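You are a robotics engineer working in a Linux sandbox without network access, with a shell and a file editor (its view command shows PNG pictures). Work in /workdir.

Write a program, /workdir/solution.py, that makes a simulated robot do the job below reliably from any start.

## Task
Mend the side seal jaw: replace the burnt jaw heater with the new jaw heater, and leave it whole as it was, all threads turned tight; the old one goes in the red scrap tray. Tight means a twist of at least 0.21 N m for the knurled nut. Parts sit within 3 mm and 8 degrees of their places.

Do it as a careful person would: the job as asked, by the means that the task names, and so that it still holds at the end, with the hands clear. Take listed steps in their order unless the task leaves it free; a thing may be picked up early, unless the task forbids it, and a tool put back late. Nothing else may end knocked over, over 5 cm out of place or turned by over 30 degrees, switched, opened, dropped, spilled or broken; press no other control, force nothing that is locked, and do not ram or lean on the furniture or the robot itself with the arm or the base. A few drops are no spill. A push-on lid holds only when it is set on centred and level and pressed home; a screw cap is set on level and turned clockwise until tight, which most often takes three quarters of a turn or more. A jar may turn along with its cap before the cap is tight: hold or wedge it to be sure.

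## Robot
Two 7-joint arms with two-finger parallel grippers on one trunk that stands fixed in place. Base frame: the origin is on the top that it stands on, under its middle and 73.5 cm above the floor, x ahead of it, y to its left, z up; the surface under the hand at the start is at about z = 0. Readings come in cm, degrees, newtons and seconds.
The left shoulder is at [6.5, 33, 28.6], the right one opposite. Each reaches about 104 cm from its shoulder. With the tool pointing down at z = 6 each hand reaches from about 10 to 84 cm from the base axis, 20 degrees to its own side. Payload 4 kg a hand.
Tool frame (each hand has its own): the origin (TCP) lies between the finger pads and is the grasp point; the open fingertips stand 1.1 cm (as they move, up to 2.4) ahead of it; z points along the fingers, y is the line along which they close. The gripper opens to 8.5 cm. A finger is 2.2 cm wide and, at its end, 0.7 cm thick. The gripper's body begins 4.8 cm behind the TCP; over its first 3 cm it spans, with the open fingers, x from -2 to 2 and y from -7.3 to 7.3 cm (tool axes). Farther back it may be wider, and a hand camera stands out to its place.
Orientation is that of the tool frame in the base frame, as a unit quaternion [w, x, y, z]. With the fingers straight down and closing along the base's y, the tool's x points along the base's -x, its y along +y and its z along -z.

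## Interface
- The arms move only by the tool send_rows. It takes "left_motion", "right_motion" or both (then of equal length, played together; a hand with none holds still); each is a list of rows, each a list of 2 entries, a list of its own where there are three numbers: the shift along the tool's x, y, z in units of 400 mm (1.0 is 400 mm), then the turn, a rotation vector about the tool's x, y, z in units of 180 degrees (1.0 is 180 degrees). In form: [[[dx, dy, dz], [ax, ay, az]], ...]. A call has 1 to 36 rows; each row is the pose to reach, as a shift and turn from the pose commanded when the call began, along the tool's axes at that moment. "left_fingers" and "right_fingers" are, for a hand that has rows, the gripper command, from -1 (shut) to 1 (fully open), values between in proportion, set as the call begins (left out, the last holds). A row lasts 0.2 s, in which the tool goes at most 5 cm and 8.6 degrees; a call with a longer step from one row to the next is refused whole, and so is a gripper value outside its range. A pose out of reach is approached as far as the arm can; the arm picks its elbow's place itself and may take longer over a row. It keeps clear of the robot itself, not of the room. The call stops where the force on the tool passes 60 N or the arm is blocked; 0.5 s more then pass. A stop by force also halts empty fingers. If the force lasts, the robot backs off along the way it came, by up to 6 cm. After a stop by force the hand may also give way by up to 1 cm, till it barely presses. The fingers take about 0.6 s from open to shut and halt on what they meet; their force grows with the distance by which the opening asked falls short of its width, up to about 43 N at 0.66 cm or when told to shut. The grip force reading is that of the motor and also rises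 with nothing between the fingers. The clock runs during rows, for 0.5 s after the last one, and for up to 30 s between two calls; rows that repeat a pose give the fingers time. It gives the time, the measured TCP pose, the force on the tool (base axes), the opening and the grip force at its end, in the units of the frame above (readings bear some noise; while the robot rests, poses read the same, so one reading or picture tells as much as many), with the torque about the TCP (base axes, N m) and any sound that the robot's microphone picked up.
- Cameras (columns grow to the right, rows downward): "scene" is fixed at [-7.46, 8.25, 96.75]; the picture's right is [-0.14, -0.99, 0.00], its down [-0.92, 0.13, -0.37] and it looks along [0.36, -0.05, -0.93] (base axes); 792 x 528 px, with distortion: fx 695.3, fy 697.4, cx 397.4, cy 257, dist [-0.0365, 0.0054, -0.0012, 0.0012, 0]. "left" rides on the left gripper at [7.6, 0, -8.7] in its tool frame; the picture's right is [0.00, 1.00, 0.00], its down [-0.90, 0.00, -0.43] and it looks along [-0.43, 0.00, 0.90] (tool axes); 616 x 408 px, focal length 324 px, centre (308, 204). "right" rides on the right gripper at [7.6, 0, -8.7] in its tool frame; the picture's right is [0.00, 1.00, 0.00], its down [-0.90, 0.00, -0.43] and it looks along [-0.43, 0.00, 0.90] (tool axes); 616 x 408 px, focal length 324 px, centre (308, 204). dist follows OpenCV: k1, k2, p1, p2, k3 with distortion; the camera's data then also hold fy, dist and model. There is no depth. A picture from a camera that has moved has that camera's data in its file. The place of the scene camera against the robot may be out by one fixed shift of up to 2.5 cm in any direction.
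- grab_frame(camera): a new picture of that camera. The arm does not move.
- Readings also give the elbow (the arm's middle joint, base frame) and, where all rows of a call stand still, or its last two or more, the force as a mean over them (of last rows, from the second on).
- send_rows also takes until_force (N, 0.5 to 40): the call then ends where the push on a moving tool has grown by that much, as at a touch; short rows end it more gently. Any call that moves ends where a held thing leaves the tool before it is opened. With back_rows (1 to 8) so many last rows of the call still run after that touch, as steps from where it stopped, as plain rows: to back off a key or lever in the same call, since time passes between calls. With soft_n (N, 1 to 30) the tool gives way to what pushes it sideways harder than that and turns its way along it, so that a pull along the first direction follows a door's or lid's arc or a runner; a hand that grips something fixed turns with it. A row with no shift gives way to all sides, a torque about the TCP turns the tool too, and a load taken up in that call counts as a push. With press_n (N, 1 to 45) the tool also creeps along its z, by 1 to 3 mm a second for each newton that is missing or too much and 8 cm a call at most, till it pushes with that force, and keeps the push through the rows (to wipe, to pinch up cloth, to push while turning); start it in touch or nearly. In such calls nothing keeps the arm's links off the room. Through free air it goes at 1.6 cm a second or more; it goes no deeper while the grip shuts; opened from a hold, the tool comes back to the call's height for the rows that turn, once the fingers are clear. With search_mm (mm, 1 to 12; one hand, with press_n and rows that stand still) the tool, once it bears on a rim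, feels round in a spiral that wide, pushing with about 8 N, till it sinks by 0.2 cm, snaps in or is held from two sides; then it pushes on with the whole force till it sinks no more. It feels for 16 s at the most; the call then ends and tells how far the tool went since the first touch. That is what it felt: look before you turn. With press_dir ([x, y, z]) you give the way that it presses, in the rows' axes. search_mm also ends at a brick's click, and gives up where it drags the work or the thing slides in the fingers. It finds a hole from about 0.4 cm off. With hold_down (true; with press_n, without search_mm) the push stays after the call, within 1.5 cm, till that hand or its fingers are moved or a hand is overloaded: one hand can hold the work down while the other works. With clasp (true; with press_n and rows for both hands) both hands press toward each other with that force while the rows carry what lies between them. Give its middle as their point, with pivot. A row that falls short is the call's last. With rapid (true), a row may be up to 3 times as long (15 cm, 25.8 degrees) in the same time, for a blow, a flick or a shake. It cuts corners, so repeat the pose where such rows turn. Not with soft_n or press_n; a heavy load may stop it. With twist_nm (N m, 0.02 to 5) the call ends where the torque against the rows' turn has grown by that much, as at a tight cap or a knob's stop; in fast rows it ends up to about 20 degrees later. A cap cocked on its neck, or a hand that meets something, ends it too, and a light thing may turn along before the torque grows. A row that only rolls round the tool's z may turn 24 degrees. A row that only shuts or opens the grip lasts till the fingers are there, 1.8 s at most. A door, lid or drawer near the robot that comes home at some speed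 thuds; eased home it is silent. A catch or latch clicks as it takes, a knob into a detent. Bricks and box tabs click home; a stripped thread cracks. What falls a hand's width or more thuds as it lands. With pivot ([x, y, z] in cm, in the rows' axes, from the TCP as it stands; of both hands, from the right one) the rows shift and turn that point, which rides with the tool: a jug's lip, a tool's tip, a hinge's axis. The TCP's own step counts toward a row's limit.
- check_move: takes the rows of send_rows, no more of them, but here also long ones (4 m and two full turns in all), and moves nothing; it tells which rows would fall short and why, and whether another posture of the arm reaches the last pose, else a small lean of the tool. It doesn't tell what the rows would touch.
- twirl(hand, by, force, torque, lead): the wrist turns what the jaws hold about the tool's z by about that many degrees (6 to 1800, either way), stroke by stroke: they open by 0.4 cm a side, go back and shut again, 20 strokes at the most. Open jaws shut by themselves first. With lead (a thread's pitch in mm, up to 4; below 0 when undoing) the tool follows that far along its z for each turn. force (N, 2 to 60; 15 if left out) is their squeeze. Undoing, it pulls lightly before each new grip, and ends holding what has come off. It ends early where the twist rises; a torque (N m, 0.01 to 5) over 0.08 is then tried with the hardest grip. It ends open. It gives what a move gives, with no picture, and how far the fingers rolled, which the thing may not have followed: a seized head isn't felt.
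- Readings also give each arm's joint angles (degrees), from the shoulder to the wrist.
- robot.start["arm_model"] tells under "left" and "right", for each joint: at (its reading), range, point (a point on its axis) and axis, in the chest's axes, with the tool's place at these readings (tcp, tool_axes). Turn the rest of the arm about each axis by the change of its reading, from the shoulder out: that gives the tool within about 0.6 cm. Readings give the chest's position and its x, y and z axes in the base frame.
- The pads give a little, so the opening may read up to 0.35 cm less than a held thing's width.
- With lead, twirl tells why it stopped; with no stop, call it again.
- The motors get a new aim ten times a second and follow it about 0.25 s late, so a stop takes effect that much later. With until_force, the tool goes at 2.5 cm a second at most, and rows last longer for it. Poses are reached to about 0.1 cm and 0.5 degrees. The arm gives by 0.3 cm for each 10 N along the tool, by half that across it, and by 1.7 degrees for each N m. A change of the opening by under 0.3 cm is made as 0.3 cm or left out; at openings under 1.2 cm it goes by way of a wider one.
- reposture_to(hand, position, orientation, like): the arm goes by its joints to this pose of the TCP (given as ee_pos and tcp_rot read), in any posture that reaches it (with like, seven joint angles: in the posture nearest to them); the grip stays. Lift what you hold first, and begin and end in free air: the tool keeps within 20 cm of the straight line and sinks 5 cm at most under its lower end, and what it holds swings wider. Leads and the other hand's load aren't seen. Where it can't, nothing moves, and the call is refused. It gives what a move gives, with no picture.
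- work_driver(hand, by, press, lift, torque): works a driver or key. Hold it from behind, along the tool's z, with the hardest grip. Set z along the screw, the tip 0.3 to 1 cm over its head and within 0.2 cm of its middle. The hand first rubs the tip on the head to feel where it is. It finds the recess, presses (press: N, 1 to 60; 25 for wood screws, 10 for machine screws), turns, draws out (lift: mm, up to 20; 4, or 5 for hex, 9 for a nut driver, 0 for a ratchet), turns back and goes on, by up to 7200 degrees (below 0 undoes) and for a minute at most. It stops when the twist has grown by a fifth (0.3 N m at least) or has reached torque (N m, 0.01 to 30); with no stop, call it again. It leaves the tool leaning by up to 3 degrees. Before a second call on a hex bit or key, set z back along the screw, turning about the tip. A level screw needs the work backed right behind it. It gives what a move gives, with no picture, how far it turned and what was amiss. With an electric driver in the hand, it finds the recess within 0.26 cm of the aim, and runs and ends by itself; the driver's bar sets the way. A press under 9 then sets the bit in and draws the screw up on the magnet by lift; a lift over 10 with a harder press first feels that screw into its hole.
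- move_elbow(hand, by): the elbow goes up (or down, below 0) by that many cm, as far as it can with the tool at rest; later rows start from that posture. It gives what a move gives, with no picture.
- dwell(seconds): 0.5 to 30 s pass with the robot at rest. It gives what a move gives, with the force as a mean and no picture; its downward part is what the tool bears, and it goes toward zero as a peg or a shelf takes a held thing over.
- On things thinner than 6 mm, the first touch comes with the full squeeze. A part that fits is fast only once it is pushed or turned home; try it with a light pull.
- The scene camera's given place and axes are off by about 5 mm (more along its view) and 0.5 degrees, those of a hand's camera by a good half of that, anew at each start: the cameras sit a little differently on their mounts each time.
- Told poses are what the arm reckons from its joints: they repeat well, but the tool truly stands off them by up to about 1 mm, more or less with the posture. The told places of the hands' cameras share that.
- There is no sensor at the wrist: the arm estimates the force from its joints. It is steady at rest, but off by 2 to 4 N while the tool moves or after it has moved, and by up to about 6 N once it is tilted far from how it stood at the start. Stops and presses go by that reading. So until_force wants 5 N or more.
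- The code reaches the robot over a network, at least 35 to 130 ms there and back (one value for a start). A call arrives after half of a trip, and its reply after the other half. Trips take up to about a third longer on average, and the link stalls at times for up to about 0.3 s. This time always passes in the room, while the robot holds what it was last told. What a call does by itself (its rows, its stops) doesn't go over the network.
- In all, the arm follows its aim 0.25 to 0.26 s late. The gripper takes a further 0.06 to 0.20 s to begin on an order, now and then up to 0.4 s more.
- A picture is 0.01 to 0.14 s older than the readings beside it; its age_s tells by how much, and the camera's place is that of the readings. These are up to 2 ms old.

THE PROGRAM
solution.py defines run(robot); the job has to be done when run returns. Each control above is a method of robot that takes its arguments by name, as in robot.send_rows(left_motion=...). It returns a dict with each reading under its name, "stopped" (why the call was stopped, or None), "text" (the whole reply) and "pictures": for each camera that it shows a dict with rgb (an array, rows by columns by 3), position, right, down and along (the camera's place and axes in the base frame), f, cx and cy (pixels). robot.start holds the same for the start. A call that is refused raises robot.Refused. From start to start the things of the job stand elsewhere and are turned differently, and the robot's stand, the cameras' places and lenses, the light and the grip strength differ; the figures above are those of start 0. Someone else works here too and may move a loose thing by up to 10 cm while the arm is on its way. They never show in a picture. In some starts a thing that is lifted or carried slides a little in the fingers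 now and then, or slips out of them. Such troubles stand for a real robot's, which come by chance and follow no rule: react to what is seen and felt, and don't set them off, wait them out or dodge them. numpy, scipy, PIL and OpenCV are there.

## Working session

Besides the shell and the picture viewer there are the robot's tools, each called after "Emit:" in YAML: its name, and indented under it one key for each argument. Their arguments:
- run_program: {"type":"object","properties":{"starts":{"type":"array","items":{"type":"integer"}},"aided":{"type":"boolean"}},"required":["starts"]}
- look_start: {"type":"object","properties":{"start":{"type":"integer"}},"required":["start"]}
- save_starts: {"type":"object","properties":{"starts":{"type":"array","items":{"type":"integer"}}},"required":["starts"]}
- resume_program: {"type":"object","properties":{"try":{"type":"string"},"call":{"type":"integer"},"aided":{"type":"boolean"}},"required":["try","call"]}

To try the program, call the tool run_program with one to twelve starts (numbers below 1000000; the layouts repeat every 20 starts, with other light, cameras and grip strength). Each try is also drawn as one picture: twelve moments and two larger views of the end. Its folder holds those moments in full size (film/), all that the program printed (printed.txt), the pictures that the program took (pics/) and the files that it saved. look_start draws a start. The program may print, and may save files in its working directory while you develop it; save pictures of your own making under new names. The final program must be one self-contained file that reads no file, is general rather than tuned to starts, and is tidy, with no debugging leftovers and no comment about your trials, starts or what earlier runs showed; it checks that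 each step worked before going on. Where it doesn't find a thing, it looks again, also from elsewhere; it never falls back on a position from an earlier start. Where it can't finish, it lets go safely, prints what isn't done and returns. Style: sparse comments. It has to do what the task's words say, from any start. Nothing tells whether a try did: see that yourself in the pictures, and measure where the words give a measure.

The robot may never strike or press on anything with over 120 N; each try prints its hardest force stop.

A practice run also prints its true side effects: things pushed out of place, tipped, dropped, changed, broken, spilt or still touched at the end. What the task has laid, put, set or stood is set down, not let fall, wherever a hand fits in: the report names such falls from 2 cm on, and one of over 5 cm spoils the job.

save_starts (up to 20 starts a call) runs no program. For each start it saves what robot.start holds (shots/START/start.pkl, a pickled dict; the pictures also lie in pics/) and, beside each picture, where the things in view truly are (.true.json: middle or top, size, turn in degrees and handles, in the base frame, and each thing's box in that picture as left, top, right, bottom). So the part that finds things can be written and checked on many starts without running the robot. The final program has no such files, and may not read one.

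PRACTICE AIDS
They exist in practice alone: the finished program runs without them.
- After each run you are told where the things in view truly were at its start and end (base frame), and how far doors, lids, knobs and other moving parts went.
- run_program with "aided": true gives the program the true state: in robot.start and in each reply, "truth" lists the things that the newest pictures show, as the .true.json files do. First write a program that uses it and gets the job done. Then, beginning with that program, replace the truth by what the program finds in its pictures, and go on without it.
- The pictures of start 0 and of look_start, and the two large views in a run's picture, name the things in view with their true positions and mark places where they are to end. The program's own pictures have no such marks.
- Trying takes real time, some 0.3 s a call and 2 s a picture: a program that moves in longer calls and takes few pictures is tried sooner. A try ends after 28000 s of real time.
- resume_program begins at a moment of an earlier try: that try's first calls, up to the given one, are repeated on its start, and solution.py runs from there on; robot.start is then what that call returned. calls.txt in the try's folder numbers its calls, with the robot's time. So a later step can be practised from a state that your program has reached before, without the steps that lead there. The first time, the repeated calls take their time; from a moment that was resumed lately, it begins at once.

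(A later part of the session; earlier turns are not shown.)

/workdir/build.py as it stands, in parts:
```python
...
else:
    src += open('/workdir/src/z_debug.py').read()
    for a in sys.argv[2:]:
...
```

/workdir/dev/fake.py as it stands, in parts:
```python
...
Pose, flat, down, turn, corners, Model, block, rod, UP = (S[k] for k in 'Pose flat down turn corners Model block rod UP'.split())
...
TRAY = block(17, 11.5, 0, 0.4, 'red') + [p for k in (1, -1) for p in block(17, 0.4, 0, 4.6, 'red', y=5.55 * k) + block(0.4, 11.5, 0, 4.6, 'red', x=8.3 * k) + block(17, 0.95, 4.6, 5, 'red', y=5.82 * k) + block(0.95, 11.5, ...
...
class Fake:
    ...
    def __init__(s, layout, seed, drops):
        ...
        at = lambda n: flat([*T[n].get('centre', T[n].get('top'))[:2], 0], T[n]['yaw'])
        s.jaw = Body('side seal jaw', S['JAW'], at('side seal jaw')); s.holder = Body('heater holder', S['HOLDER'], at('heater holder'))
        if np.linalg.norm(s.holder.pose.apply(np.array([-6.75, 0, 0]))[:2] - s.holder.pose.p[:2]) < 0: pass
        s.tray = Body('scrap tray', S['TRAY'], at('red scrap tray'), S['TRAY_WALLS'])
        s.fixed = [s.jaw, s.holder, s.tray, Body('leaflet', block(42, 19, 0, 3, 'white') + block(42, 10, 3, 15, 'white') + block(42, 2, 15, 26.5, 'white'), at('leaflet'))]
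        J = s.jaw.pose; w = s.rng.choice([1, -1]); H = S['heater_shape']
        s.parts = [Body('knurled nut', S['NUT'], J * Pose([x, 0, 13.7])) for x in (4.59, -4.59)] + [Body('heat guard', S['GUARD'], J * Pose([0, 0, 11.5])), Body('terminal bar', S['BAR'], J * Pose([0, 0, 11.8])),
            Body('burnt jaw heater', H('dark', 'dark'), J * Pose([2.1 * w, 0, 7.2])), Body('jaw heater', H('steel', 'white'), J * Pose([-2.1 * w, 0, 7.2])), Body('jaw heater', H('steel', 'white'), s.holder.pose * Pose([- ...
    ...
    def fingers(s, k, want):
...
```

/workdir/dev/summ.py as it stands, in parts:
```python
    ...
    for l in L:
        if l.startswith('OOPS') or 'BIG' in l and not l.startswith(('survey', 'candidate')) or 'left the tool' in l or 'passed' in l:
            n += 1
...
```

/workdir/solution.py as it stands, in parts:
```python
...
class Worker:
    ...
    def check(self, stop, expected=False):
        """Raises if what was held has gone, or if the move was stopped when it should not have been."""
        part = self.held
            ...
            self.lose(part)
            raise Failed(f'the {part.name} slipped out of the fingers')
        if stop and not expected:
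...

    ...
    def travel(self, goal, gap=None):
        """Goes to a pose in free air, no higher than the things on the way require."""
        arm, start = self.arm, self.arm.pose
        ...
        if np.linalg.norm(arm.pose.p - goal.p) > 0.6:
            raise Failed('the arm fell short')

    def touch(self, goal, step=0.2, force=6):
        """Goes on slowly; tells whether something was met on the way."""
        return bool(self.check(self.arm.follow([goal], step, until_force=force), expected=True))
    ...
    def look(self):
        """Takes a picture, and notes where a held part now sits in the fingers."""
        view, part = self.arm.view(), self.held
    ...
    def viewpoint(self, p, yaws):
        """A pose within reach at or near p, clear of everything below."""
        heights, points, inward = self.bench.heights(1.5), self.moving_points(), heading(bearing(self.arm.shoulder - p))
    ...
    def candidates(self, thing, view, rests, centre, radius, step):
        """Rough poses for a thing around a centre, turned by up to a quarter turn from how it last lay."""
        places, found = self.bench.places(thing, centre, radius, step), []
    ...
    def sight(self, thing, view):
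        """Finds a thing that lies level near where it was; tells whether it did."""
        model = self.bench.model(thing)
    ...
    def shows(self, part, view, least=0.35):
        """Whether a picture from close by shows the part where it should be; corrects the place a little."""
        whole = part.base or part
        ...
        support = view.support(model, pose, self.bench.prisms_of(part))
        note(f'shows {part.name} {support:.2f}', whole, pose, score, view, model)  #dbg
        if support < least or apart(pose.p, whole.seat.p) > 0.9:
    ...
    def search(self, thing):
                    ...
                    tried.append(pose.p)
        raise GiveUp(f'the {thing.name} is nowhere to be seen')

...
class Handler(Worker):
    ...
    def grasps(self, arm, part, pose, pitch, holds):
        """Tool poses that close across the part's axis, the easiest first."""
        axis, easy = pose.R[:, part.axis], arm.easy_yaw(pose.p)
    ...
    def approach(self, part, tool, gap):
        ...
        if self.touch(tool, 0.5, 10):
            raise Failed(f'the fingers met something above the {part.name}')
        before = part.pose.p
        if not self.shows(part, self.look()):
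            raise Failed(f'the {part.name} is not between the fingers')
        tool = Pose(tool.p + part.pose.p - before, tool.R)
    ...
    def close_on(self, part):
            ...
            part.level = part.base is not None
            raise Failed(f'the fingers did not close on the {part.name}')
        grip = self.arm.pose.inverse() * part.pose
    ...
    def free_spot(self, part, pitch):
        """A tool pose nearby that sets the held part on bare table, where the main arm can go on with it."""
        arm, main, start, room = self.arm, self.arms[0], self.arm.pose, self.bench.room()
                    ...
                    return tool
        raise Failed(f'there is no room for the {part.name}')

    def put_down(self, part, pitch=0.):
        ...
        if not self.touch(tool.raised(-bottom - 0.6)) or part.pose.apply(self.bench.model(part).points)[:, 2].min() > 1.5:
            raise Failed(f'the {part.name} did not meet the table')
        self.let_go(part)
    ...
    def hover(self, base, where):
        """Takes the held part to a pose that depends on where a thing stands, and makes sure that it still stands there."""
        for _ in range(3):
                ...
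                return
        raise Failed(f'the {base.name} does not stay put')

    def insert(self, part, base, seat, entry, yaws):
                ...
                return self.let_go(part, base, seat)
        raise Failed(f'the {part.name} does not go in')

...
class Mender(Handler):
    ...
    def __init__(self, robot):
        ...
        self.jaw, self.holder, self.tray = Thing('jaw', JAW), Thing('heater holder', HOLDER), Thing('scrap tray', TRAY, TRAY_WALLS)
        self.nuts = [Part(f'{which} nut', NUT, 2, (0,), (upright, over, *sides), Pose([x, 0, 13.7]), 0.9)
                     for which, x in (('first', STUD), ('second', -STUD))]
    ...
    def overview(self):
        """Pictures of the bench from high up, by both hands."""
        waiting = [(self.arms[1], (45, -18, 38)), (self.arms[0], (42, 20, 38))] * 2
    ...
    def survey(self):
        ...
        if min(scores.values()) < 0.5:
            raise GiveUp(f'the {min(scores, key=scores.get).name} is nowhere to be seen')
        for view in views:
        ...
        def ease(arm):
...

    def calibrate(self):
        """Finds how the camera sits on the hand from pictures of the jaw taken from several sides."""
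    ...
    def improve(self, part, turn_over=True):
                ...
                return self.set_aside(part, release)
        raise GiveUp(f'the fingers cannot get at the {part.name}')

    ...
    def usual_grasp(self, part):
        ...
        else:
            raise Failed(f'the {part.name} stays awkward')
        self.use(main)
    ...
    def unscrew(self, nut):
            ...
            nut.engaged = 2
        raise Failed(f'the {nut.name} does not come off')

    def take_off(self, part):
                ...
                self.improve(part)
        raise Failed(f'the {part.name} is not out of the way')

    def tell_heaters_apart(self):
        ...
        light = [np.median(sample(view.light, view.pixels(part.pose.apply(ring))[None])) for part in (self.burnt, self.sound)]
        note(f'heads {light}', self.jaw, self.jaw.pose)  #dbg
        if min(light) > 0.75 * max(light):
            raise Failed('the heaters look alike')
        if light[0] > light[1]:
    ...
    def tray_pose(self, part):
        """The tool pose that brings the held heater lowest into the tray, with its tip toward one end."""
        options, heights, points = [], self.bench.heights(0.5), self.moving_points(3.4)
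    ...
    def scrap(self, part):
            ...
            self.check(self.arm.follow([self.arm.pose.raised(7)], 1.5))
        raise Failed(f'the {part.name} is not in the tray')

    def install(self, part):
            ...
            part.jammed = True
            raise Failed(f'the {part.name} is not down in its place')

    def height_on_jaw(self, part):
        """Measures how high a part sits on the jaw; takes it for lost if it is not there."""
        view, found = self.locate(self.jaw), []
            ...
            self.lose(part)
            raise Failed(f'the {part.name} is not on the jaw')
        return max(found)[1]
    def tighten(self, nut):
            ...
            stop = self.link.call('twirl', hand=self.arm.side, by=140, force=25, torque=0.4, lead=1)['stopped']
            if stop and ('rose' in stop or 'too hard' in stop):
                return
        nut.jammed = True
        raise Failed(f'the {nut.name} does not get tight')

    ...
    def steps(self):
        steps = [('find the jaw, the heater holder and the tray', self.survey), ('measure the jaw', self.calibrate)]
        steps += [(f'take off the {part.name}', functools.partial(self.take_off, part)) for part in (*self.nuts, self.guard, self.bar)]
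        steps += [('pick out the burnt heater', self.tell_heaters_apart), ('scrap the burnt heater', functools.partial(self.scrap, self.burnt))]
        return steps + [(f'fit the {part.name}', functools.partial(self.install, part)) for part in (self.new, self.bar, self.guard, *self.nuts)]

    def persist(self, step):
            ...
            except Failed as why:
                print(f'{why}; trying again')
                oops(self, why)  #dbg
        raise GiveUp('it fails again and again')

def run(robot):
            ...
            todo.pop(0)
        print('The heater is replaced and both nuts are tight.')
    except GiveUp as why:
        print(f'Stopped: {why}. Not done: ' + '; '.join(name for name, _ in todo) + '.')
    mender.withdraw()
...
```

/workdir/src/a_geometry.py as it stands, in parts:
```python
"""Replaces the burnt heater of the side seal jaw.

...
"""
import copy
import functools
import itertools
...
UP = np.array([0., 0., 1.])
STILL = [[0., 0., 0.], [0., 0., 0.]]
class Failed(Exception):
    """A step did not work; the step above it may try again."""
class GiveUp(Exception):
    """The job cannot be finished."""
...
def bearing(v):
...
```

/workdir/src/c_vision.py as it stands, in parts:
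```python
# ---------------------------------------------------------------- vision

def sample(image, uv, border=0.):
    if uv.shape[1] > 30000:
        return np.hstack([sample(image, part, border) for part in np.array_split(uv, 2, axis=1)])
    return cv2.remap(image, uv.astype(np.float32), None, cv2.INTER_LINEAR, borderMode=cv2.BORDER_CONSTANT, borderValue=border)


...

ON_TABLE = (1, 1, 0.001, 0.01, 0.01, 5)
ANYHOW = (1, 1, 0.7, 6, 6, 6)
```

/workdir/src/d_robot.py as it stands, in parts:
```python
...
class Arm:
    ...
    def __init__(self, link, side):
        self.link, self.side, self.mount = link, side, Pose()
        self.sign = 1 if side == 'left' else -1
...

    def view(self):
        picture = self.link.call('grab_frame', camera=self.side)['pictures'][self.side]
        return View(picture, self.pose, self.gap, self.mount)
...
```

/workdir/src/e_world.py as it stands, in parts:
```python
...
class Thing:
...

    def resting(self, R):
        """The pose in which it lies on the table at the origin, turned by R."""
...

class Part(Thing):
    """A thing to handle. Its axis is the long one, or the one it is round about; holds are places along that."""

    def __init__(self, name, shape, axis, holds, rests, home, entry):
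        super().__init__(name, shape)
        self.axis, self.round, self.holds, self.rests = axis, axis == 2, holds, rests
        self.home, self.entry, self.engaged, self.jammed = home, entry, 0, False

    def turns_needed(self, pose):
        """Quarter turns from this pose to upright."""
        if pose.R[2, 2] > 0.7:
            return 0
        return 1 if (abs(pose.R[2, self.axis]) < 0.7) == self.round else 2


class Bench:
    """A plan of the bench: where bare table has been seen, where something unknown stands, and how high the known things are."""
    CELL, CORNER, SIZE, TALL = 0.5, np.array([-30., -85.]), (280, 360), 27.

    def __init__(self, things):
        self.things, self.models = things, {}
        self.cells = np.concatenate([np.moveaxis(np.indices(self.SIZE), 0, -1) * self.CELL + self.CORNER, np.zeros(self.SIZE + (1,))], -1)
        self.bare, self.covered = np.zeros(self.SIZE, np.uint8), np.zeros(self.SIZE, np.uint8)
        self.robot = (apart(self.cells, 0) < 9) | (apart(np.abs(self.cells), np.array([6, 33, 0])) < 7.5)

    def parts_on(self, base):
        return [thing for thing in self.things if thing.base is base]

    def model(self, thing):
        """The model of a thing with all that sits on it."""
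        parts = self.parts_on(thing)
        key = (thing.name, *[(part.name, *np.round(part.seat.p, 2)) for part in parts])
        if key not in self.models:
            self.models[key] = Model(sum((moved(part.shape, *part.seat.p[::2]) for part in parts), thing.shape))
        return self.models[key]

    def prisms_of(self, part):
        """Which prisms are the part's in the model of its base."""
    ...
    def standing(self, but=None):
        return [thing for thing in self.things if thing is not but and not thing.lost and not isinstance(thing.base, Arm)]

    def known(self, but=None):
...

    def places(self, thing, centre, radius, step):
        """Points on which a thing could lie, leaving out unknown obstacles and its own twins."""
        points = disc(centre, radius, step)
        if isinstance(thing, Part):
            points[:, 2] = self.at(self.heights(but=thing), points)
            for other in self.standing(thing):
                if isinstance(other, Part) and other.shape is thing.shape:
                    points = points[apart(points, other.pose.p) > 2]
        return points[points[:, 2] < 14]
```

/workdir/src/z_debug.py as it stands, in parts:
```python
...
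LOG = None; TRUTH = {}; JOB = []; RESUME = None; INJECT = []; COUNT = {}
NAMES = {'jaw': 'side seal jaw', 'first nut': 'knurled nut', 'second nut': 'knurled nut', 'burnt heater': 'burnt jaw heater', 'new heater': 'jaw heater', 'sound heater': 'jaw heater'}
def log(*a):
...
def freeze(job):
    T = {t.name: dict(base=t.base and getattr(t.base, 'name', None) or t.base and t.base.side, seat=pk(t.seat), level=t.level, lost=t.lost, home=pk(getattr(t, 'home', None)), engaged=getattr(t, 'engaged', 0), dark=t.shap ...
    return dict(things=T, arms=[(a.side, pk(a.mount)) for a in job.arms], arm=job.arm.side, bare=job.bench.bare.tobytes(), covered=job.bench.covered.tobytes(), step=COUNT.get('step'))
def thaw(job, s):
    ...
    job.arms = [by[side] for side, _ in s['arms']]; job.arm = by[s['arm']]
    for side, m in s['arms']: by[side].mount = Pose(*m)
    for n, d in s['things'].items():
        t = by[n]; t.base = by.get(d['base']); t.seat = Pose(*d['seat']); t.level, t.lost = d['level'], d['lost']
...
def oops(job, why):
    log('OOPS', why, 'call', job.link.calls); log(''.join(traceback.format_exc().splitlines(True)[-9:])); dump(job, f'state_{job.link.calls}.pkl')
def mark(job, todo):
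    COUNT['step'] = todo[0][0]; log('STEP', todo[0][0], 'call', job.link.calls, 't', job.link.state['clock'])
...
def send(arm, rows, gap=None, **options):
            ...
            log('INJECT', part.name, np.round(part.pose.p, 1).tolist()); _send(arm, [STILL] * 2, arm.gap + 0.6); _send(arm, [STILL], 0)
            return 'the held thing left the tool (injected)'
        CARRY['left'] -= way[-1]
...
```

View /workdir/start0/pics/000_scene.png

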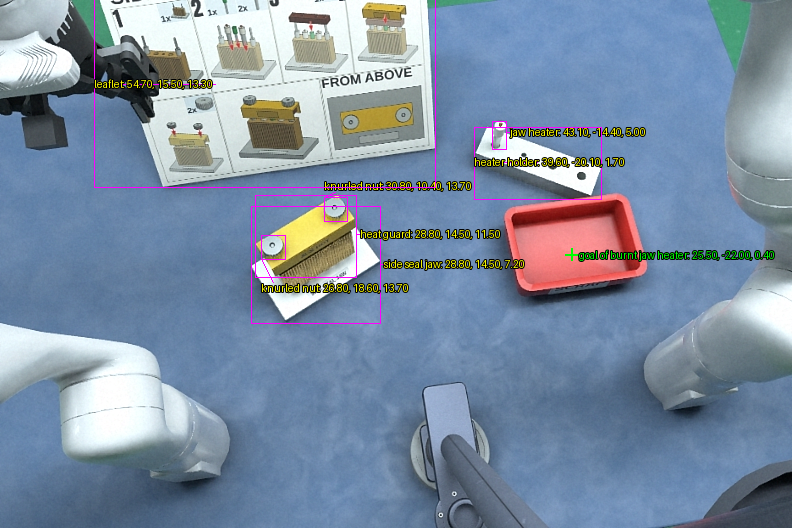

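```bash
cd /workdir && cat dev/x_drops.py; for s in 0 3 4 5; do grep -h twirl runs/014_start$s*/log.txt | cut -c1-230; done; ls runs/014_start2*; grep -h -A12 "STEP fit the second nut" runs/014_start0*/log.txt | cut -c1-200
```

```text
def experiment(job, todo):
    rng = seeded(job); REC = []
    def views(p, z, swings):
        out = []
        for d in swings:
            job.travel(job.viewpoint(at_height(p, z), [job.arm.easy_yaw(p) + d]), 8.5); job.arm.view(); out.append(len(VIEWS) - 1)
        return out
    def trial(part):
        PLAN[(part.name, 1)] = rng.uniform(4, 27) if part not in (job.new, job.burnt) else rng.uniform(8, 65)
        try:
            job.take(part)
            if part is job.new: job.travel(job.seating_pose(part, job.jaw, part.home, [job.arm.easy_yaw(job.jaw.pose.p)]).raised(8))
            elif part is job.burnt: job.travel(job.viewpoint(job.tray.pose.p + 18 * UP, [yaw_pitch(job.tray_pose(part))[0]]))
            else: job.travel(job.free_spot(part, 0).raised(3))
            CARRY['left'] = 0; job.check(job.arm.send([STILL]))
        except Failed as why:
            log('FAILED', why)
            if not part.lost: raise GiveUp(str(why))
        last = part.seat; job.link.call('dwell', seconds=3)
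        job.arm.follow([job.arm.pose.raised(max(0, 22 - job.arm.pose.p[2]))], gap=8.5)
        first = views(last.p, 24, (-100, 0, 100)); known = [t.pose.p for t in job.bench.standing(part) if NAMES.get(t.name, t.name) == NAMES.get(part.name, part.name)]
        def truly(ks):
            c = [t for k in ks for t in VIEWS[k]['truth'] if t['name'] == NAMES.get(part.name, part.name) and all(np.linalg.norm(t['centre'] - q) > 1 for q in known)]
            return c[-1] if c else None
        t = truly(first); more = []
        if t is None:
            for tool in itertools.islice(job.tour(), 9):
                job.travel(tool, 8.5); job.arm.view(); more.append(len(VIEWS) - 1); t = truly(more)
                if t: break
        close = views(np.array(t['centre']), t['centre'][2] + 12, (-100, 0, 100)) if t else []
        t = truly(close) or t
        dump(job, f'drop_{len(REC)}.pkl'); REC.append(dict(part=part.name, last=pk(last), first=first, more=more, close=close, truth=t))
        import json; json.dump(REC, open('drops.json', 'w')); log('DROP', REC[-1])
        if t:
            a = np.radians(t['tilt']); R = turn('z', t['yaw']) @ turn('x', t['tilt'])
            part.seat, part.lost = Pose(t['centre'], R), False
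            if t['centre'][2] > 8 and apart(t['centre'], job.jaw.pose.p) < 9: raise GiveUp('in the way')
    return todo[:2] + [(p.name, functools.partial(trial, p)) for p in (*job.nuts, job.guard, job.bar)] + [('tell', job.tell_heaters_apart)] + [(p.name, functools.partial(trial, p)) for p in (job.burnt, job.new)]
  324 t622.8 twirl l n [26.86, 18.65, 15.42] yp[-156.0, 0.0] g4.16 F[0.1, -0.2, 0.7] J[21, 7, -14, 132, 3, 40, -61] the twist at the wrist rose to the torque asked for  
  378 t761.4 twirl l n [30.73, 10.29, 15.35] yp[-167.0, 0.0] g4.12 F[-0.2, 0.1, 1.1] J[71, 18, 36, 121, -15, 46, -39] the twist at the wrist rose to the torque asked for  
  337 t634.0 twirl l n [34.03, 35.24, 15.38] yp[-129.0, 0.0] g4.24 F[-0.3, 0.1, -0.8] J[25, 11, 34, 130, -9, 42, -35] the twist at the wrist rose to the torque asked for  
  391 t772.8 twirl l n [28.77, 27.69, 15.36] yp[-127.0, 1.0] g4.24 F[0.0, 0.6, -0.8] J[-14, 6, -28, 135, 4, 40, -69] the twist at the wrist rose to the torque asked for  
  365 t694.5 twirl l n [31.06, 9.19, 15.42] yp[-162.0, -0.0] g4.16 F[0.1, -0.6, -0.1] J[81, 22, 49, 119, -22, 48, -38] the twist at the wrist rose to the torque asked for  
  420 t830.0 twirl l n [36.51, 1.76, 15.29] yp[-176.0, -0.0] g4.24 F[0.1, -0.4, -0.8] J[73, 31, 40, 103, -24, 55, -27] the twist at the wrist rose to the torque asked for  
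  352 t670.2 twirl l n [32.06, 13.18, 15.36] yp[-169.0, 0.0] g4.13 F[0.3, -0.5, -0.9] J[61, 16, 30, 122, -12, 44, -34] the twist at the wrist rose to the torque asked for  
  411 t814.7 twirl l n [27.3, 5.3, 15.37] yp[80.0, -0.0] g4.13 F[0.7, 0.5, -1.8] J[45, 18, -9, 117, 4, 45, 44]   
  414 t829.8 twirl l n [27.41, 5.3, 15.36] yp[-161.0, 0.0] g4.16 F[-2.0, 0.5, -0.2] J[105, 35, 78, 119, -41, 60, -25] the twist at the wrist rose to the torque asked for  
calls.txt
film
film.png
log.txt
pics
printed.txt
solution.py
state_10.pkl
state_133.pkl
state_151.pkl
state_172.pkl
state_177.pkl
state_209.pkl
state_220.pkl
state_25.pkl
state_412.pkl
state_416.pkl
state_420.pkl
state_424.pkl
state_428.pkl
state_78.pkl
views.json
STEP fit the second nut call 327 t 626.9
  328 t628.9 send_rows l n6 [35.92, 3.24, 24.15] yp[-270.0, 0.0] g5.56 F[-0.9, 1.6, 1.1] J[24, 22, -29, 95, 12, 66, 34]   
  329 t631.0 send_rows l n8 [35.84, 3.17, 9.55] yp[-270.0, 0.0] g5.56 F[0.0, 0.3, 0.8] J[28, 34, -24, 108, 19, 42, 27]   
  330 t631.0 grab_frame l n [35.84, 3.17, 9.55] yp[-270.0, 0.0] g5.56 F[0.0, 0.3, 0.8] J[28, 34, -24, 108, 19, 42, 27]   view 50
sight second nut [35.81, 3.2, 0.81] u [0.0, -0.0, 1.0] score 0.72 sup 0.72 err [0.01, 0.0, 0.01] tilt 0
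  331 t632.9 send_rows l n6 [35.82, 3.22, 24.29] yp[-270.0, -0.0] g5.56 F[-0.7, 1.4, -0.1] J[23, 22, -30, 95, 11, 66, 34]   
  332 t633.8 send_rows l n2 [35.81, 3.21, 24.25] yp[-255.0, -0.0] g4.96 F[0.5, 1.2, 0.6] J[26, 21, -26, 96, 10, 66, 21]   
  333 t636.4 send_rows l n10 [35.75, 3.27, 6.02] yp[-255.0, 0.0] g4.96 F[-0.8, 0.7, 1.6] J[32, 37, -19, 110, 20, 36, 12]   
  334 t637.1 send_rows l n1 [35.84, 3.23, 6.03] yp[-255.0, 0.0] g4.96 F[-0.9, 0.9, 1.5] J[32, 37, -19, 110, 20, 36, 12]   
  335 t639.1 send_rows l n7 [35.75, 3.17, 2.63] yp[-255.0, 0.0] g4.96 F[0.1, -0.1, 0.8] J[33, 41, -17, 111, 22, 31, 10] until_force   
  336 t639.1 grab_frame l n [35.75, 3.17, 2.63] yp[-255.0, 0.0] g4.96 F[0.1, -0.1, 0.8] J[33, 41, -17, 111, 22, 31, 10]   view 51
shows second nut 0.62 second nut [35.83, 3.24, 0.8] u [-0.0, 0.0, 1.0] score 0.59 sup 0.62 err [0.03, 0.04, 0.0] tilt 0
  337 t640.8 send_rows l n1 [35.75, 3.17, 2.66] yp[-255.0, 0.0] g2.76 F[0.0, -0.1, 0.6] J[33, 41, -17, 111, 22, 31, 10]   
```

```bash
cd /workdir && mkdir -p old && cp -r src old/src_before_rewrite && python3 - <<'EOF'
import re
p='src/e_world.py'; s=open(p).read()
a=s.index('class Part(Thing):'); b=s.index('class Bench:')
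s=s[:a]+'''class Part(Thing):
    """A thing to handle. Its axis is the long one, or the one it is round about; holds are places along that.

    Home is its pose on the jaw; on the way there it first meets the jaw entry cm higher up.
    """

    def __init__(self, name, shape, axis, holds, rests, jaw, home, entry):
        super().__init__(name, shape)
        self.axis, self.round, self.holds, self.rests = axis, axis == 2, holds, rests
        self.base, self.seat, self.jaw, self.home, self.entry = jaw, home, jaw, home, entry
        self.other_seats, self.jammed, self.tries = [], False, 0

    @property
    def berth(self):
        return self.home

    def seats(self):
        return [(self.jaw, self.berth)] + self.other_seats

    def turns_needed(self, pose):
        """Quarter turns from this pose to upright."""
        if pose.R[2, 2] > 0.7:
            return 0
        return 1 if (abs(pose.R[2, self.axis]) < 0.7) == self.round else 2


class Nut(Part):
    """It takes so many strokes of the wrist over the length of the thread; engaged counts those that it is on by."""
    STROKES, THREAD = 15, 0.6
    engaged = STROKES

    @property
    def berth(self):
        return self.home.raised(self.THREAD * (1 - self.engaged / self.STROKES))


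'''+s[b:]
s=s.replace('''        return [thing for thing in self.things if thing is not but and not thing.lost and not isinstance(thing.base, Arm)]
''','''        return [thing for thing in self.things if but not in (thing, thing.base or thing) and not thing.lost and not isinstance(thing.base, Arm)]
''')
a=s.index('    def places(self')
s=s[:a]+'''    def places(self, thing, centre, radius, step):
        """Points on which a thing could lie."""
        points = disc(centre, radius, step)
        if isinstance(thing, Part):
            points[:, 2] = self.at(self.heights(but=thing), points)
        return points[points[:, 2] < 14]

    def fits_in(self, part, pose):
        """Whether a part could be there without sinking into the table or into another thing."""
        points = pose.raised(0.3).apply(self.model(part).points)
        sunk = [points[:, 2] < -0.1] + [thing.solid.contains(thing.pose.inverse().apply(points)) for thing in self.standing(part)]
        return np.any(sunk, 0).mean() < 0.15


'''
open(p,'w').write(s)

p='src/c_vision.py'; s=open(p).read()
s=s.replace('''

ON_TABLE = (1, 1, 0.001, 0.01, 0.01, 5)
ANYHOW = (1, 1, 0.7, 6, 6, 6)
''','''

def leaning_fit(model, pose, views):
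    """The best fit at any lean, tried again and again from poses around the best so far."""
    best, rng = best_fit(model, [pose], views, ANYHOW), np.random.default_rng(0)
    for attempt in range(14):
        if best[1] > 0.72 and attempt > 1:
            break
        guesses = [best[0].nudged(rng.normal(size=6) * np.repeat([0.7, 0.35], 3) * spread) for spread in (0.4, 0.4, 0.7, 0.7, 1, 1)]
        best = max(best, best_fit(model, guesses, views, ANYHOW), key=lambda found: found[1])
    return best
''')
s=s.replace('''# ---------------------------------------------------------------- vision

''','''# ---------------------------------------------------------------- vision

ON_TABLE = (1, 1, 0.001, 0.01, 0.01, 5)
ANYHOW = (1, 1, 0.7, 6, 6, 6)


''')
open(p,'w').write(s)

p='src/d_robot.py'; s=open(p).read()
s=s.replace("self.link, self.side, self.mount = link, side, Pose()","self.link, self.side, self.mount, self.used = link, side, Pose(), False")
s=s.replace('''    def view(self):
''','''    def ease(self, p):
        return self.margin(down(p, self.easy_yaw(p)))

    def stations(self):
        """High places from which the arm sees its side of the bench."""
        return [at_height(self.shoulder + radius * heading(self.sign * angle), 36) for radius, angle in ((42, -25), (56, -25), (56, 10), (42, 25))]

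    def view(self):
''')
open(p,'w').write(s)
EOF
cat > src/f_job.py <<'EOF'
# ---------------------------------------------------------------- moving and looking

class Worker:
    """Moves one arm at a time over the bench and keeps track of the things on it. The first arm is the main one."""

    def __init__(self, robot, bases, parts):
        self.link, self.bases, self.bench = Link(robot), bases, Bench(bases + parts)
        self.arms = [Arm(self.link, 'left'), Arm(self.link, 'right')]
        self.arm = self.arms[0]

    @property
    def held(self):
        return next(iter(self.bench.parts_on(self.arm)), None)

    def lose(self, part):
        part.seat, part.base, part.level, part.lost = part.pose, None, False, True

    def check(self, stop, expected=False):
        """Raises if what was held has gone, or if the move was stopped when it should not have been."""
        part = self.held
        if part and ('left the tool' in (stop or '') or self.arm.gap < 0.8):
            self.lose(part)
            raise Failed(f'the {part.name} slipped out of the fingers')
        if stop and not expected:
            raise Failed(stop)
        return stop

    def moving_points(self, gap=None):
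        points = hand_points(max(self.arm.gap, gap or 0))
        return np.vstack([points, self.held.seat.apply(self.bench.model(self.held).points[::3])]) if self.held else points

    def travel(self, goal, gap=None):
        """Goes to a pose in free air, no higher than the things on the way require."""
        arm, start, gap = self.arm, self.arm.pose, None if self.held else gap
        if apart(goal.p, start.p) > 0.8 or start.angle_to(goal) > 5:
            route, points, heights = arm.route(goal), self.moving_points(gap), np.maximum(self.bench.heights(2.5), 1.5)
            z = maximum_filter1d([self.bench.lowest(heights, points, pose) + 2 for pose in route], 3)
            z = np.maximum(z, min(start.p[2], goal.p[2]) if self.held else [pose.p[2] for pose in route])
            z = np.minimum(np.maximum.accumulate(z), np.maximum.accumulate(z[::-1])[::-1])
            route = [Pose(at_height(pose.p, height), pose.R) for pose, height in zip(route, z)]
            if z[0] > start.p[2] + 0.3:
                self.check(arm.follow([start.raised(z[0] - start.p[2])], 1.2 if self.held else 2.5))
            self.check(arm.follow(route[1:] + [goal] * bool(z[-1] <= goal.p[2]), gap=gap))
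        for tolerance in (0.12, 0.2, 0.4):
            opened = gap is None or abs(arm.gap - gap) < 0.35
            if np.linalg.norm(arm.pose.p - goal.p) < tolerance and arm.pose.angle_to(goal) < 5 * tolerance and opened:
                break
            self.check(arm.follow([arm.pose] * (not opened) + [goal], 2, gap))
        if np.linalg.norm(arm.pose.p - goal.p) > 0.6:
            raise Failed('the arm fell short')

    def touch(self, goal, step=0.2, force=6):
        """Goes on slowly; tells whether something was met on the way."""
        return bool(self.check(self.arm.follow([goal], step, until_force=force), expected=True))

    def stand_by(self):
        p = at_height(self.arm.shoulder + 34 * heading(self.arm.sign * 40), 36)
        self.travel(down(p, self.arm.easy_yaw(p)))

    def use(self, arm):
        if arm is not self.arm and not self.held:
            self.stand_by()
            self.arm = arm
            if not arm.used:
                arm.used = True
                self.calibrate()

    def look(self, pressing=False):
        """Takes a picture, and notes where a held part now sits in the fingers."""
        view, part = self.arm.view(), self.held
        if part:
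            self.measure_hold(part, view.despite(self.bench.known()), not pressing)
            view.hide(part.shape, part.pose)
        self.bench.absorb(view)
        return view

    def measure_hold(self, part, view, may_swing):
        tool, model = self.arm.pose, self.bench.model(part)
        slid = [Pose(part.seat.p + z * UP, part.seat.R) for z in (0, -0.4, 0.4, 0.8, 1.2)]
        pose, score = best_fit(model, [tool * grip for grip in slid], [view], (0.1, 0.05, 0.5, 0.01, 0.01, 0.01), axes=tool.R)
        if may_swing and view.support(model, pose) < 0.7:
            swung = [tool * Pose(R=turn('y', a)) * grip for a in (0, 7, -7, 15, -15) for grip in slid[::2]]
            other, better = best_fit(model, swung, [view], (0.4, 0.05, 0.5, 0.01, 5, 0.01), axes=tool.R)
            if better > max(score + 0.08, 0.4):
                pose, score = other, better
        note('hold', part, pose, score, view, model)  #dbg
        if view.support(model, pose) > 0.3:
            grip = tool.inverse() * pose
            part.seat = Pose(grip.p * [1, 0, 1], grip.R)

    def viewpoint(self, p, yaws):
        """A pose within reach at or near p, clear of everything below."""
        heights, points, inward = self.bench.heights(1.5), self.moving_points(8.5), heading(bearing(self.arm.shoulder - p))
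        inward *= np.sign(apart(p, self.arm.shoulder) - 42)
        options = []
        for back, (rank, yaw) in itertools.product((0, 3, 6, 10, 15, 22, 30, 40), enumerate(yaws)):
            tool = down(p + back * inward, yaw)
            rise = max(0, self.bench.lowest(heights, points, tool) + 1.5 - p[2])
            tool = tool.raised(rise)
            options.append((back + rise + 2 * rank + 20 * max(0, 1.5 - self.arm.margin(tool)), tool))
        return min(options, key=lambda option: option[0])[1]

    def look_at(self, thing):
        pose, easy = thing.pose, self.arm.easy_yaw(thing.pose.p)
        axis = pose.R[:, 2 if thing.round else 0]
        if abs(axis[2]) > 0.7:
            yaws = easy + np.array([0, 45, -45, 90, -90, 135, -135])
        else:
            yaws = easy + wrap(bearing(axis) - easy, 180) + np.array([0, 0, 180])
        p = at_height(pose.p, 2 * pose.p[2] + 8 if isinstance(thing, Part) else 20)
        if self.held:
            p += 5 * heading(yaws[0] + 90) + 3 * UP
        self.travel(self.viewpoint(p, yaws), 5.5)
        return self.look()

    def look_round(self, p, swings=(-100, 0, 100)):
        """Pictures of what lies under p from several sides."""
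        views, easy = [], self.arm.easy_yaw(p)
        for swing in swings[::1 if wrap(yaw_pitch(self.arm.pose)[0] - self.arm.easy_yaw(self.arm.pose.p)) < 0 else -1]:
            self.travel(self.viewpoint(p, [easy + swing]), 8.5)
            views.append(self.look())
        return views

    def calibrate(self):
        """Finds how the camera sits on the hand from pictures of a known thing."""
        arm = self.arm
        thing = max(self.bases, key=lambda base: min(arm.ease(at_height(base.pose.p, 21)), 2))
        model, views = self.bench.model(thing), self.look_round(at_height(thing.pose.p, 29), [0])
        if not self.sight(thing, views[0]):
            self.locate(thing)
        views += self.look_round(at_height(thing.pose.p, 21), (-70, 0, 70))
        for x, y in itertools.product((0, 0.5, -0.5), repeat=2):
            for view in views:
                view.camera = view.told
            pose = fit(model, thing.seat.nudged([x, y, 0, 0, 0, 0]), views, ON_TABLE, (10, 8, 6, 4, 3, 2, 2), mount_freedom=(0.4,) * 3 + (0.5,) * 3)
            note('calibrate', thing, pose, min(rating(model, pose, [view]) for view in views), views[-1], model)  #dbg
            if min(rating(model, pose, [view]) for view in views) > 0.55:
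                thing.seat, arm.mount = pose, views[0].told.inverse() * views[0].camera
                return
        raise Failed(f'the pictures of the {thing.name} do not agree')

    def guesses(self, thing, views, centre, radius, step, any_side=False):
        """Rough poses for a thing around a centre, turned by up to a quarter turn from how it last lay."""
        places, found = self.bench.places(thing, centre, radius, step), []
        for R in [turn('z', bearing(thing.seat.R[:, 0])) @ rest for rest in thing.rests] if any_side else [thing.seat.R]:
            yaws = np.zeros(1) if thing.round and abs(R[2, 2]) > 0.9 else np.arange(-90, 90, 7.5)
            found += sweep(self.bench.model(thing), thing.resting(R), views, places, yaws, step)
        seats = [base.pose * seat for base, seat in thing.seats()] if any_side else []
        return found + [pose for pose in seats if apart(pose.p, centre) < radius]

    def sight(self, thing, view):
        """Finds a thing that lies level near where it was; tells whether it did."""
        model, views = self.bench.model(thing), [view.despite(self.bench.known(thing))]
        pose, score = best_fit(model, [thing.seat], views, ON_TABLE)
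        if score < 0.68 or apart(pose.p, thing.seat.p) > 0.6:
            pose, score = best_fit(model, [pose] + self.guesses(thing, views, thing.seat.p, 13, 0.5), views, ON_TABLE, 1.2)
        note('sight', thing, pose, score, views[0], model)  #dbg
        if score > 0.48:
            thing.seat = pose
        return score > 0.48

    def examine(self, part):
        """Finds from three sides how a part lies after a fall; tells whether it did."""
        model, known = self.bench.model(part), self.bench.known(part)
        views = [view.despite(known) for view in self.look_round(part.seat.p + 12 * UP)]
        pose, score = best_fit(model, [part.seat] + self.guesses(part, views, part.seat.p, 4, 0.3, True), views, ON_TABLE, 0.6)
        note('examine', part, pose, score, views[-1], model)  #dbg
        for base, seat in part.seats():
            if score > 0.4 and np.linalg.norm((base.pose * seat).p - pose.p) < 0.4 and pose.R[2, 2] > 0.9:
                part.base, part.seat, part.level, part.lost = base, seat, True, False
                return True
        leaning, better = leaning_fit(model, pose, views)
        note('leaning', part, leaning, better, views[-1], model)  #dbg
        level = better < score + 0.1 and abs(self.bench.lowest(self.bench.heights(but=part), model.points, pose) - pose.p[2]) < 99
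        if not level:
            pose, score = leaning, better
        seen = sorted(view.evidence(model, pose)[0] for view in views)[-2]
        note(f'seen {seen:.0f} {self.bench.fits_in(part, pose)}', part, pose, score)  #dbg
        if score * ramp(seen, 0, 18) < (0.42 if level else 0.55) or not self.bench.fits_in(part, pose):
            return False
        part.seat, part.level, part.lost = pose, level, False
        return True

    def shows(self, part, view):
        """Whether a picture from close by shows the part where it should be; corrects the place a little."""
        whole = part.base or part
        model, view = self.bench.model(whole), view.despite(self.bench.known(whole))
        pose, score = best_fit(model, [whole.seat], [view], (0.3, 0.3, 0.001, 0.01, 0.01, 1.5), 0.5 * (whole is part))
        support = view.support(model, pose, self.bench.prisms_of(part))
        note(f'shows {part.name} {support:.2f}', whole, pose, score, view, model)  #dbg
        if support < 0.35 or apart(pose.p, whole.seat.p) > 0.9:
            return False
        whole.seat = pose
        return True

    def locate(self, base):
        """Looks at the jaw, the holder or the tray till it stands where it was expected; returns the last picture."""
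        for _ in range(4):
            before, view = base.seat, self.look_at(base)
            if not self.sight(base, view):
                self.search(base)
            elif apart(base.seat.p, before.p) < 1.5 and base.seat.angle_to(before) < 15:
                return view
        raise Failed(f'the {base.name} does not stay put')

    def find(self, part):
        """Makes sure where a part is."""
        if part.base is None and not part.lost:
            before = part.seat
            unmoved = part.level and self.sight(part, self.look_at(part)) and apart(part.seat.p, before.p) < 1
            if not unmoved and not self.examine(part):
                part.seat, part.lost = before, True
        if part.lost:
            self.search(part)
        if part.base is not None:
            self.locate(part.base)

    def search(self, thing):
        """Looks for a thing around its last place, then all over the bench with both arms."""
        last, model, tried = thing.seat, self.bench.model(thing), []
        arms = sorted(self.arms, key=lambda arm: arm is not self.arm)[:1 if self.held else 2]
        for arm, p in [(self.arm, at_height(last.p, 24))] + [(arm, p) for arm in arms for p in arm.stations()]:
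            self.use(arm)
            views = [view.despite(self.bench.known(thing)) for view in self.look_round(p)]
            found = [best_fit(model, [guess], views, ON_TABLE) for guess in self.guesses(thing, views, p, 35, 0.5, True)]
            found, looks = sorted(found, key=lambda entry: -entry[1]), 0
            for pose, score in found:
                if score < 0.22 or looks == 2 or any(apart(pose.p, other) < 2.5 for other in tried):
                    continue
                note('candidate', thing, pose, score, views[-1], model)  #dbg
                self.use(max(self.arms, key=lambda a: min(a.ease(pose.p + 8 * UP), 1 + (a is self.arms[0]))))
                thing.seat, looks = pose, looks + 1
                if self.examine(thing) if isinstance(thing, Part) else self.sight(thing, self.look_at(thing)):
                    return
                thing.seat = last
                tried.append(pose.p)
        raise Failed(f'the {thing.name} is nowhere to be seen')


# ---------------------------------------------------------------- handling

class Handler(Worker):
    """Takes parts, turns them over and puts them down. A move is a tool pose, an opening and the pitch to let go with."""

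    def width(self, part, grip):
        q = grip.apply(self.bench.model(part).points)
        q = q[(np.abs(q[:, 0]) < 1.1) & (np.abs(q[:, 2] - 0.5) < 1.85)]
        return float(np.ptp(q[:, 1])) if len(q) else 0.

    def bottom(self, part, pose):
        return float(pose.apply(self.bench.model(part).points)[:, 2].min())

    def grasps(self, arm, part, pose, pitch, holds, offsets):
        """Tool poses that close across the part's axis, the easiest first."""
        axis, easy = pose.R[:, part.axis], arm.easy_yaw(pose.p)
        if part.round and abs(axis[2]) > 0.97:
            yaws = easy + np.array(sorted(range(-150, 151, 15), key=abs))
        else:
            along = axis if part.round or abs(axis[2]) < 0.7 else pose.R[:, 2]
            yaws = easy + wrap(bearing(along) - easy, 180) + np.array([0, 180])
        floor, tips = self.bottom(part, pose) + 0.2, hand_points(2)
        for hold, offset, yaw in itertools.product(holds, offsets, yaws):
            tool = down(pose.p + hold * axis, yaw, pitch).nudged([offset, 0, 0.5 * abs(np.sin(np.radians(pitch))) - 1.75, 0, 0, 0])
            yield tool.raised(max(0, floor - tool.apply(tips)[:, 2].min()))

    def workable(self, arm, tool, gap, heights, margin):
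        return (min(arm.margin(tool), arm.margin(tool.raised(8)) + 0.5) > margin
                and self.bench.lowest(heights, hand_points(gap), tool) < tool.p[2] + 0.02)

    def moves(self, arm, part, pose, heights, pitches, holds, margin=0.7, offsets=(0, 0.4, -0.4, 0.7, -0.7)):
        """Workable moves; a change of pitch has to help the part upright."""
        for pitch, release in pitches:
            for tool in self.grasps(arm, part, pose, pitch, holds, offsets):
                after = down(tool.p, yaw_pitch(tool)[0], release) * tool.inverse() * pose
                if pitch != release and (part.turns_needed(after) >= part.turns_needed(pose) or after.p[2] > tool.p[2]):
                    continue
                width = self.width(part, tool.inverse() * pose)
                for gap in (width + 2.2, width + 1.2):
                    if 1 < width and gap < 8.5 and self.workable(arm, tool, gap, heights, margin):
                        yield tool, gap, release
                        break

    def onward_moves(self, arm, part, pose, heights, **limits):
        """The moves that come next: the usual ones for an upright part, else those that turn it over."""
        if part.turns_needed(pose) == 0:
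            return self.moves(arm, part, pose, heights, [(0, 0)], part.holds[:1], **limits)
        holds = part.holds[:1] if part.round else part.holds[1:]
        return self.moves(arm, part, pose, heights, [(-55, 35), (35, -55), (-62, 28), (28, -62)], holds, **limits)

    def plain_moves(self, arm, part, heights):
        return self.moves(arm, part, part.pose, heights, [(pitch, pitch) for pitch in (0, -30, 25, -55)], part.holds)

    def choose(self, part, moves):
        """The first move, or a later one if the part has been missed before."""
        moves = list(itertools.islice(moves, part.tries // 2 + 1))
        return moves[-1] if moves else None

    def approach(self, part, tool, gap):
        """Brings the open fingers round a part and makes sure that it is there; on every other try the grip alone tells."""
        part.tries += 1
        self.travel(tool.raised(3.5), gap)
        if self.touch(tool, 0.5, 10):
            part.level = part.base is not None
            raise Failed(f'the fingers met something above the {part.name}')
        before = part.pose.p
        if not self.shows(part, self.look()) and part.tries % 2:
            raise Failed(f'the {part.name} is not between the fingers')
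        tool = Pose(tool.p + part.pose.p - before, tool.R)
        if np.linalg.norm(tool.p - self.arm.pose.p) > 0.15:
            self.check(self.arm.follow([tool]))

    def close_on(self, part):
        """Grips a part, which the fingers turn square to themselves."""
        opening, grips = self.arm.gap, []
        self.arm.fingers(0)
        loose = self.arm.pose.inverse() * part.pose
        for across in sorted((loose.R[:, k] for k in range(3) if k != part.axis), key=lambda v: -abs(v[1])):
            square = Rot.align_vectors([[0, np.sign(across[1]) or 1, 0]], [across])[0].as_matrix()
            grips += [Pose(loose.p * [1, 0, 1], square @ loose.R)] * bool(abs(across[1]) > 0.35 or not grips)
        for grip in grips:
            if abs(self.arm.gap - self.width(part, grip) + 0.05) < 0.45 < self.arm.gap:
                part.base, part.seat, part.tries = self.arm, grip, 0
                return
        self.arm.fingers(max(opening, self.arm.gap + 1))
        self.check(self.arm.follow([self.arm.pose.raised(4)], 1.2))
        self.lose(part)
        raise Failed(f'the fingers did not close on the {part.name}')

    def let_go(self, part, base=None, seat=None):
        self.arm.fingers(self.arm.gap + (1.1 if base and part.round else 1.8))
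        part.base, part.seat = base, seat or part.pose

    def free_spot(self, part, pitch):
        """A tool pose nearby that sets the held part on bare table, where the main arm can go on with it."""
        arm, main, start, room = self.arm, self.arms[0], self.arm.pose, self.bench.room()
        points, yaw = self.bench.model(part).points[::4], yaw_pitch(start)[0]
        bottom = self.bottom(part, down([0, 0, 0], 0, pitch) * part.seat)
        spots = disc(start.p, 70, 1.5)
        spots = spots[(self.bench.at(room, spots) > 3) & np.all([np.abs(apart(spots, a.shoulder) - 45) < 20 for a in (arm, main)], 0)]
        spots = spots[np.argsort(apart(spots, start.p))][:700]
        for clear, margin in ((3, 2.5), (1.5, 1)):
            heights = self.bench.heights(margin)
            for spot, swing in itertools.product(spots, (0, 30, -30, 60, -60, 90, -90, 120, -120, 150, -150, 180)):
                tool = down(at_height(spot, -bottom), yaw + swing, pitch)
                tool.p[:2] -= (tool.R @ part.seat.p)[:2]
                pose = tool * part.seat
                if (self.bench.at(room, pose.apply(points)).min() > clear and self.workable(arm, tool.raised(1), arm.gap + 2, heights, margin)
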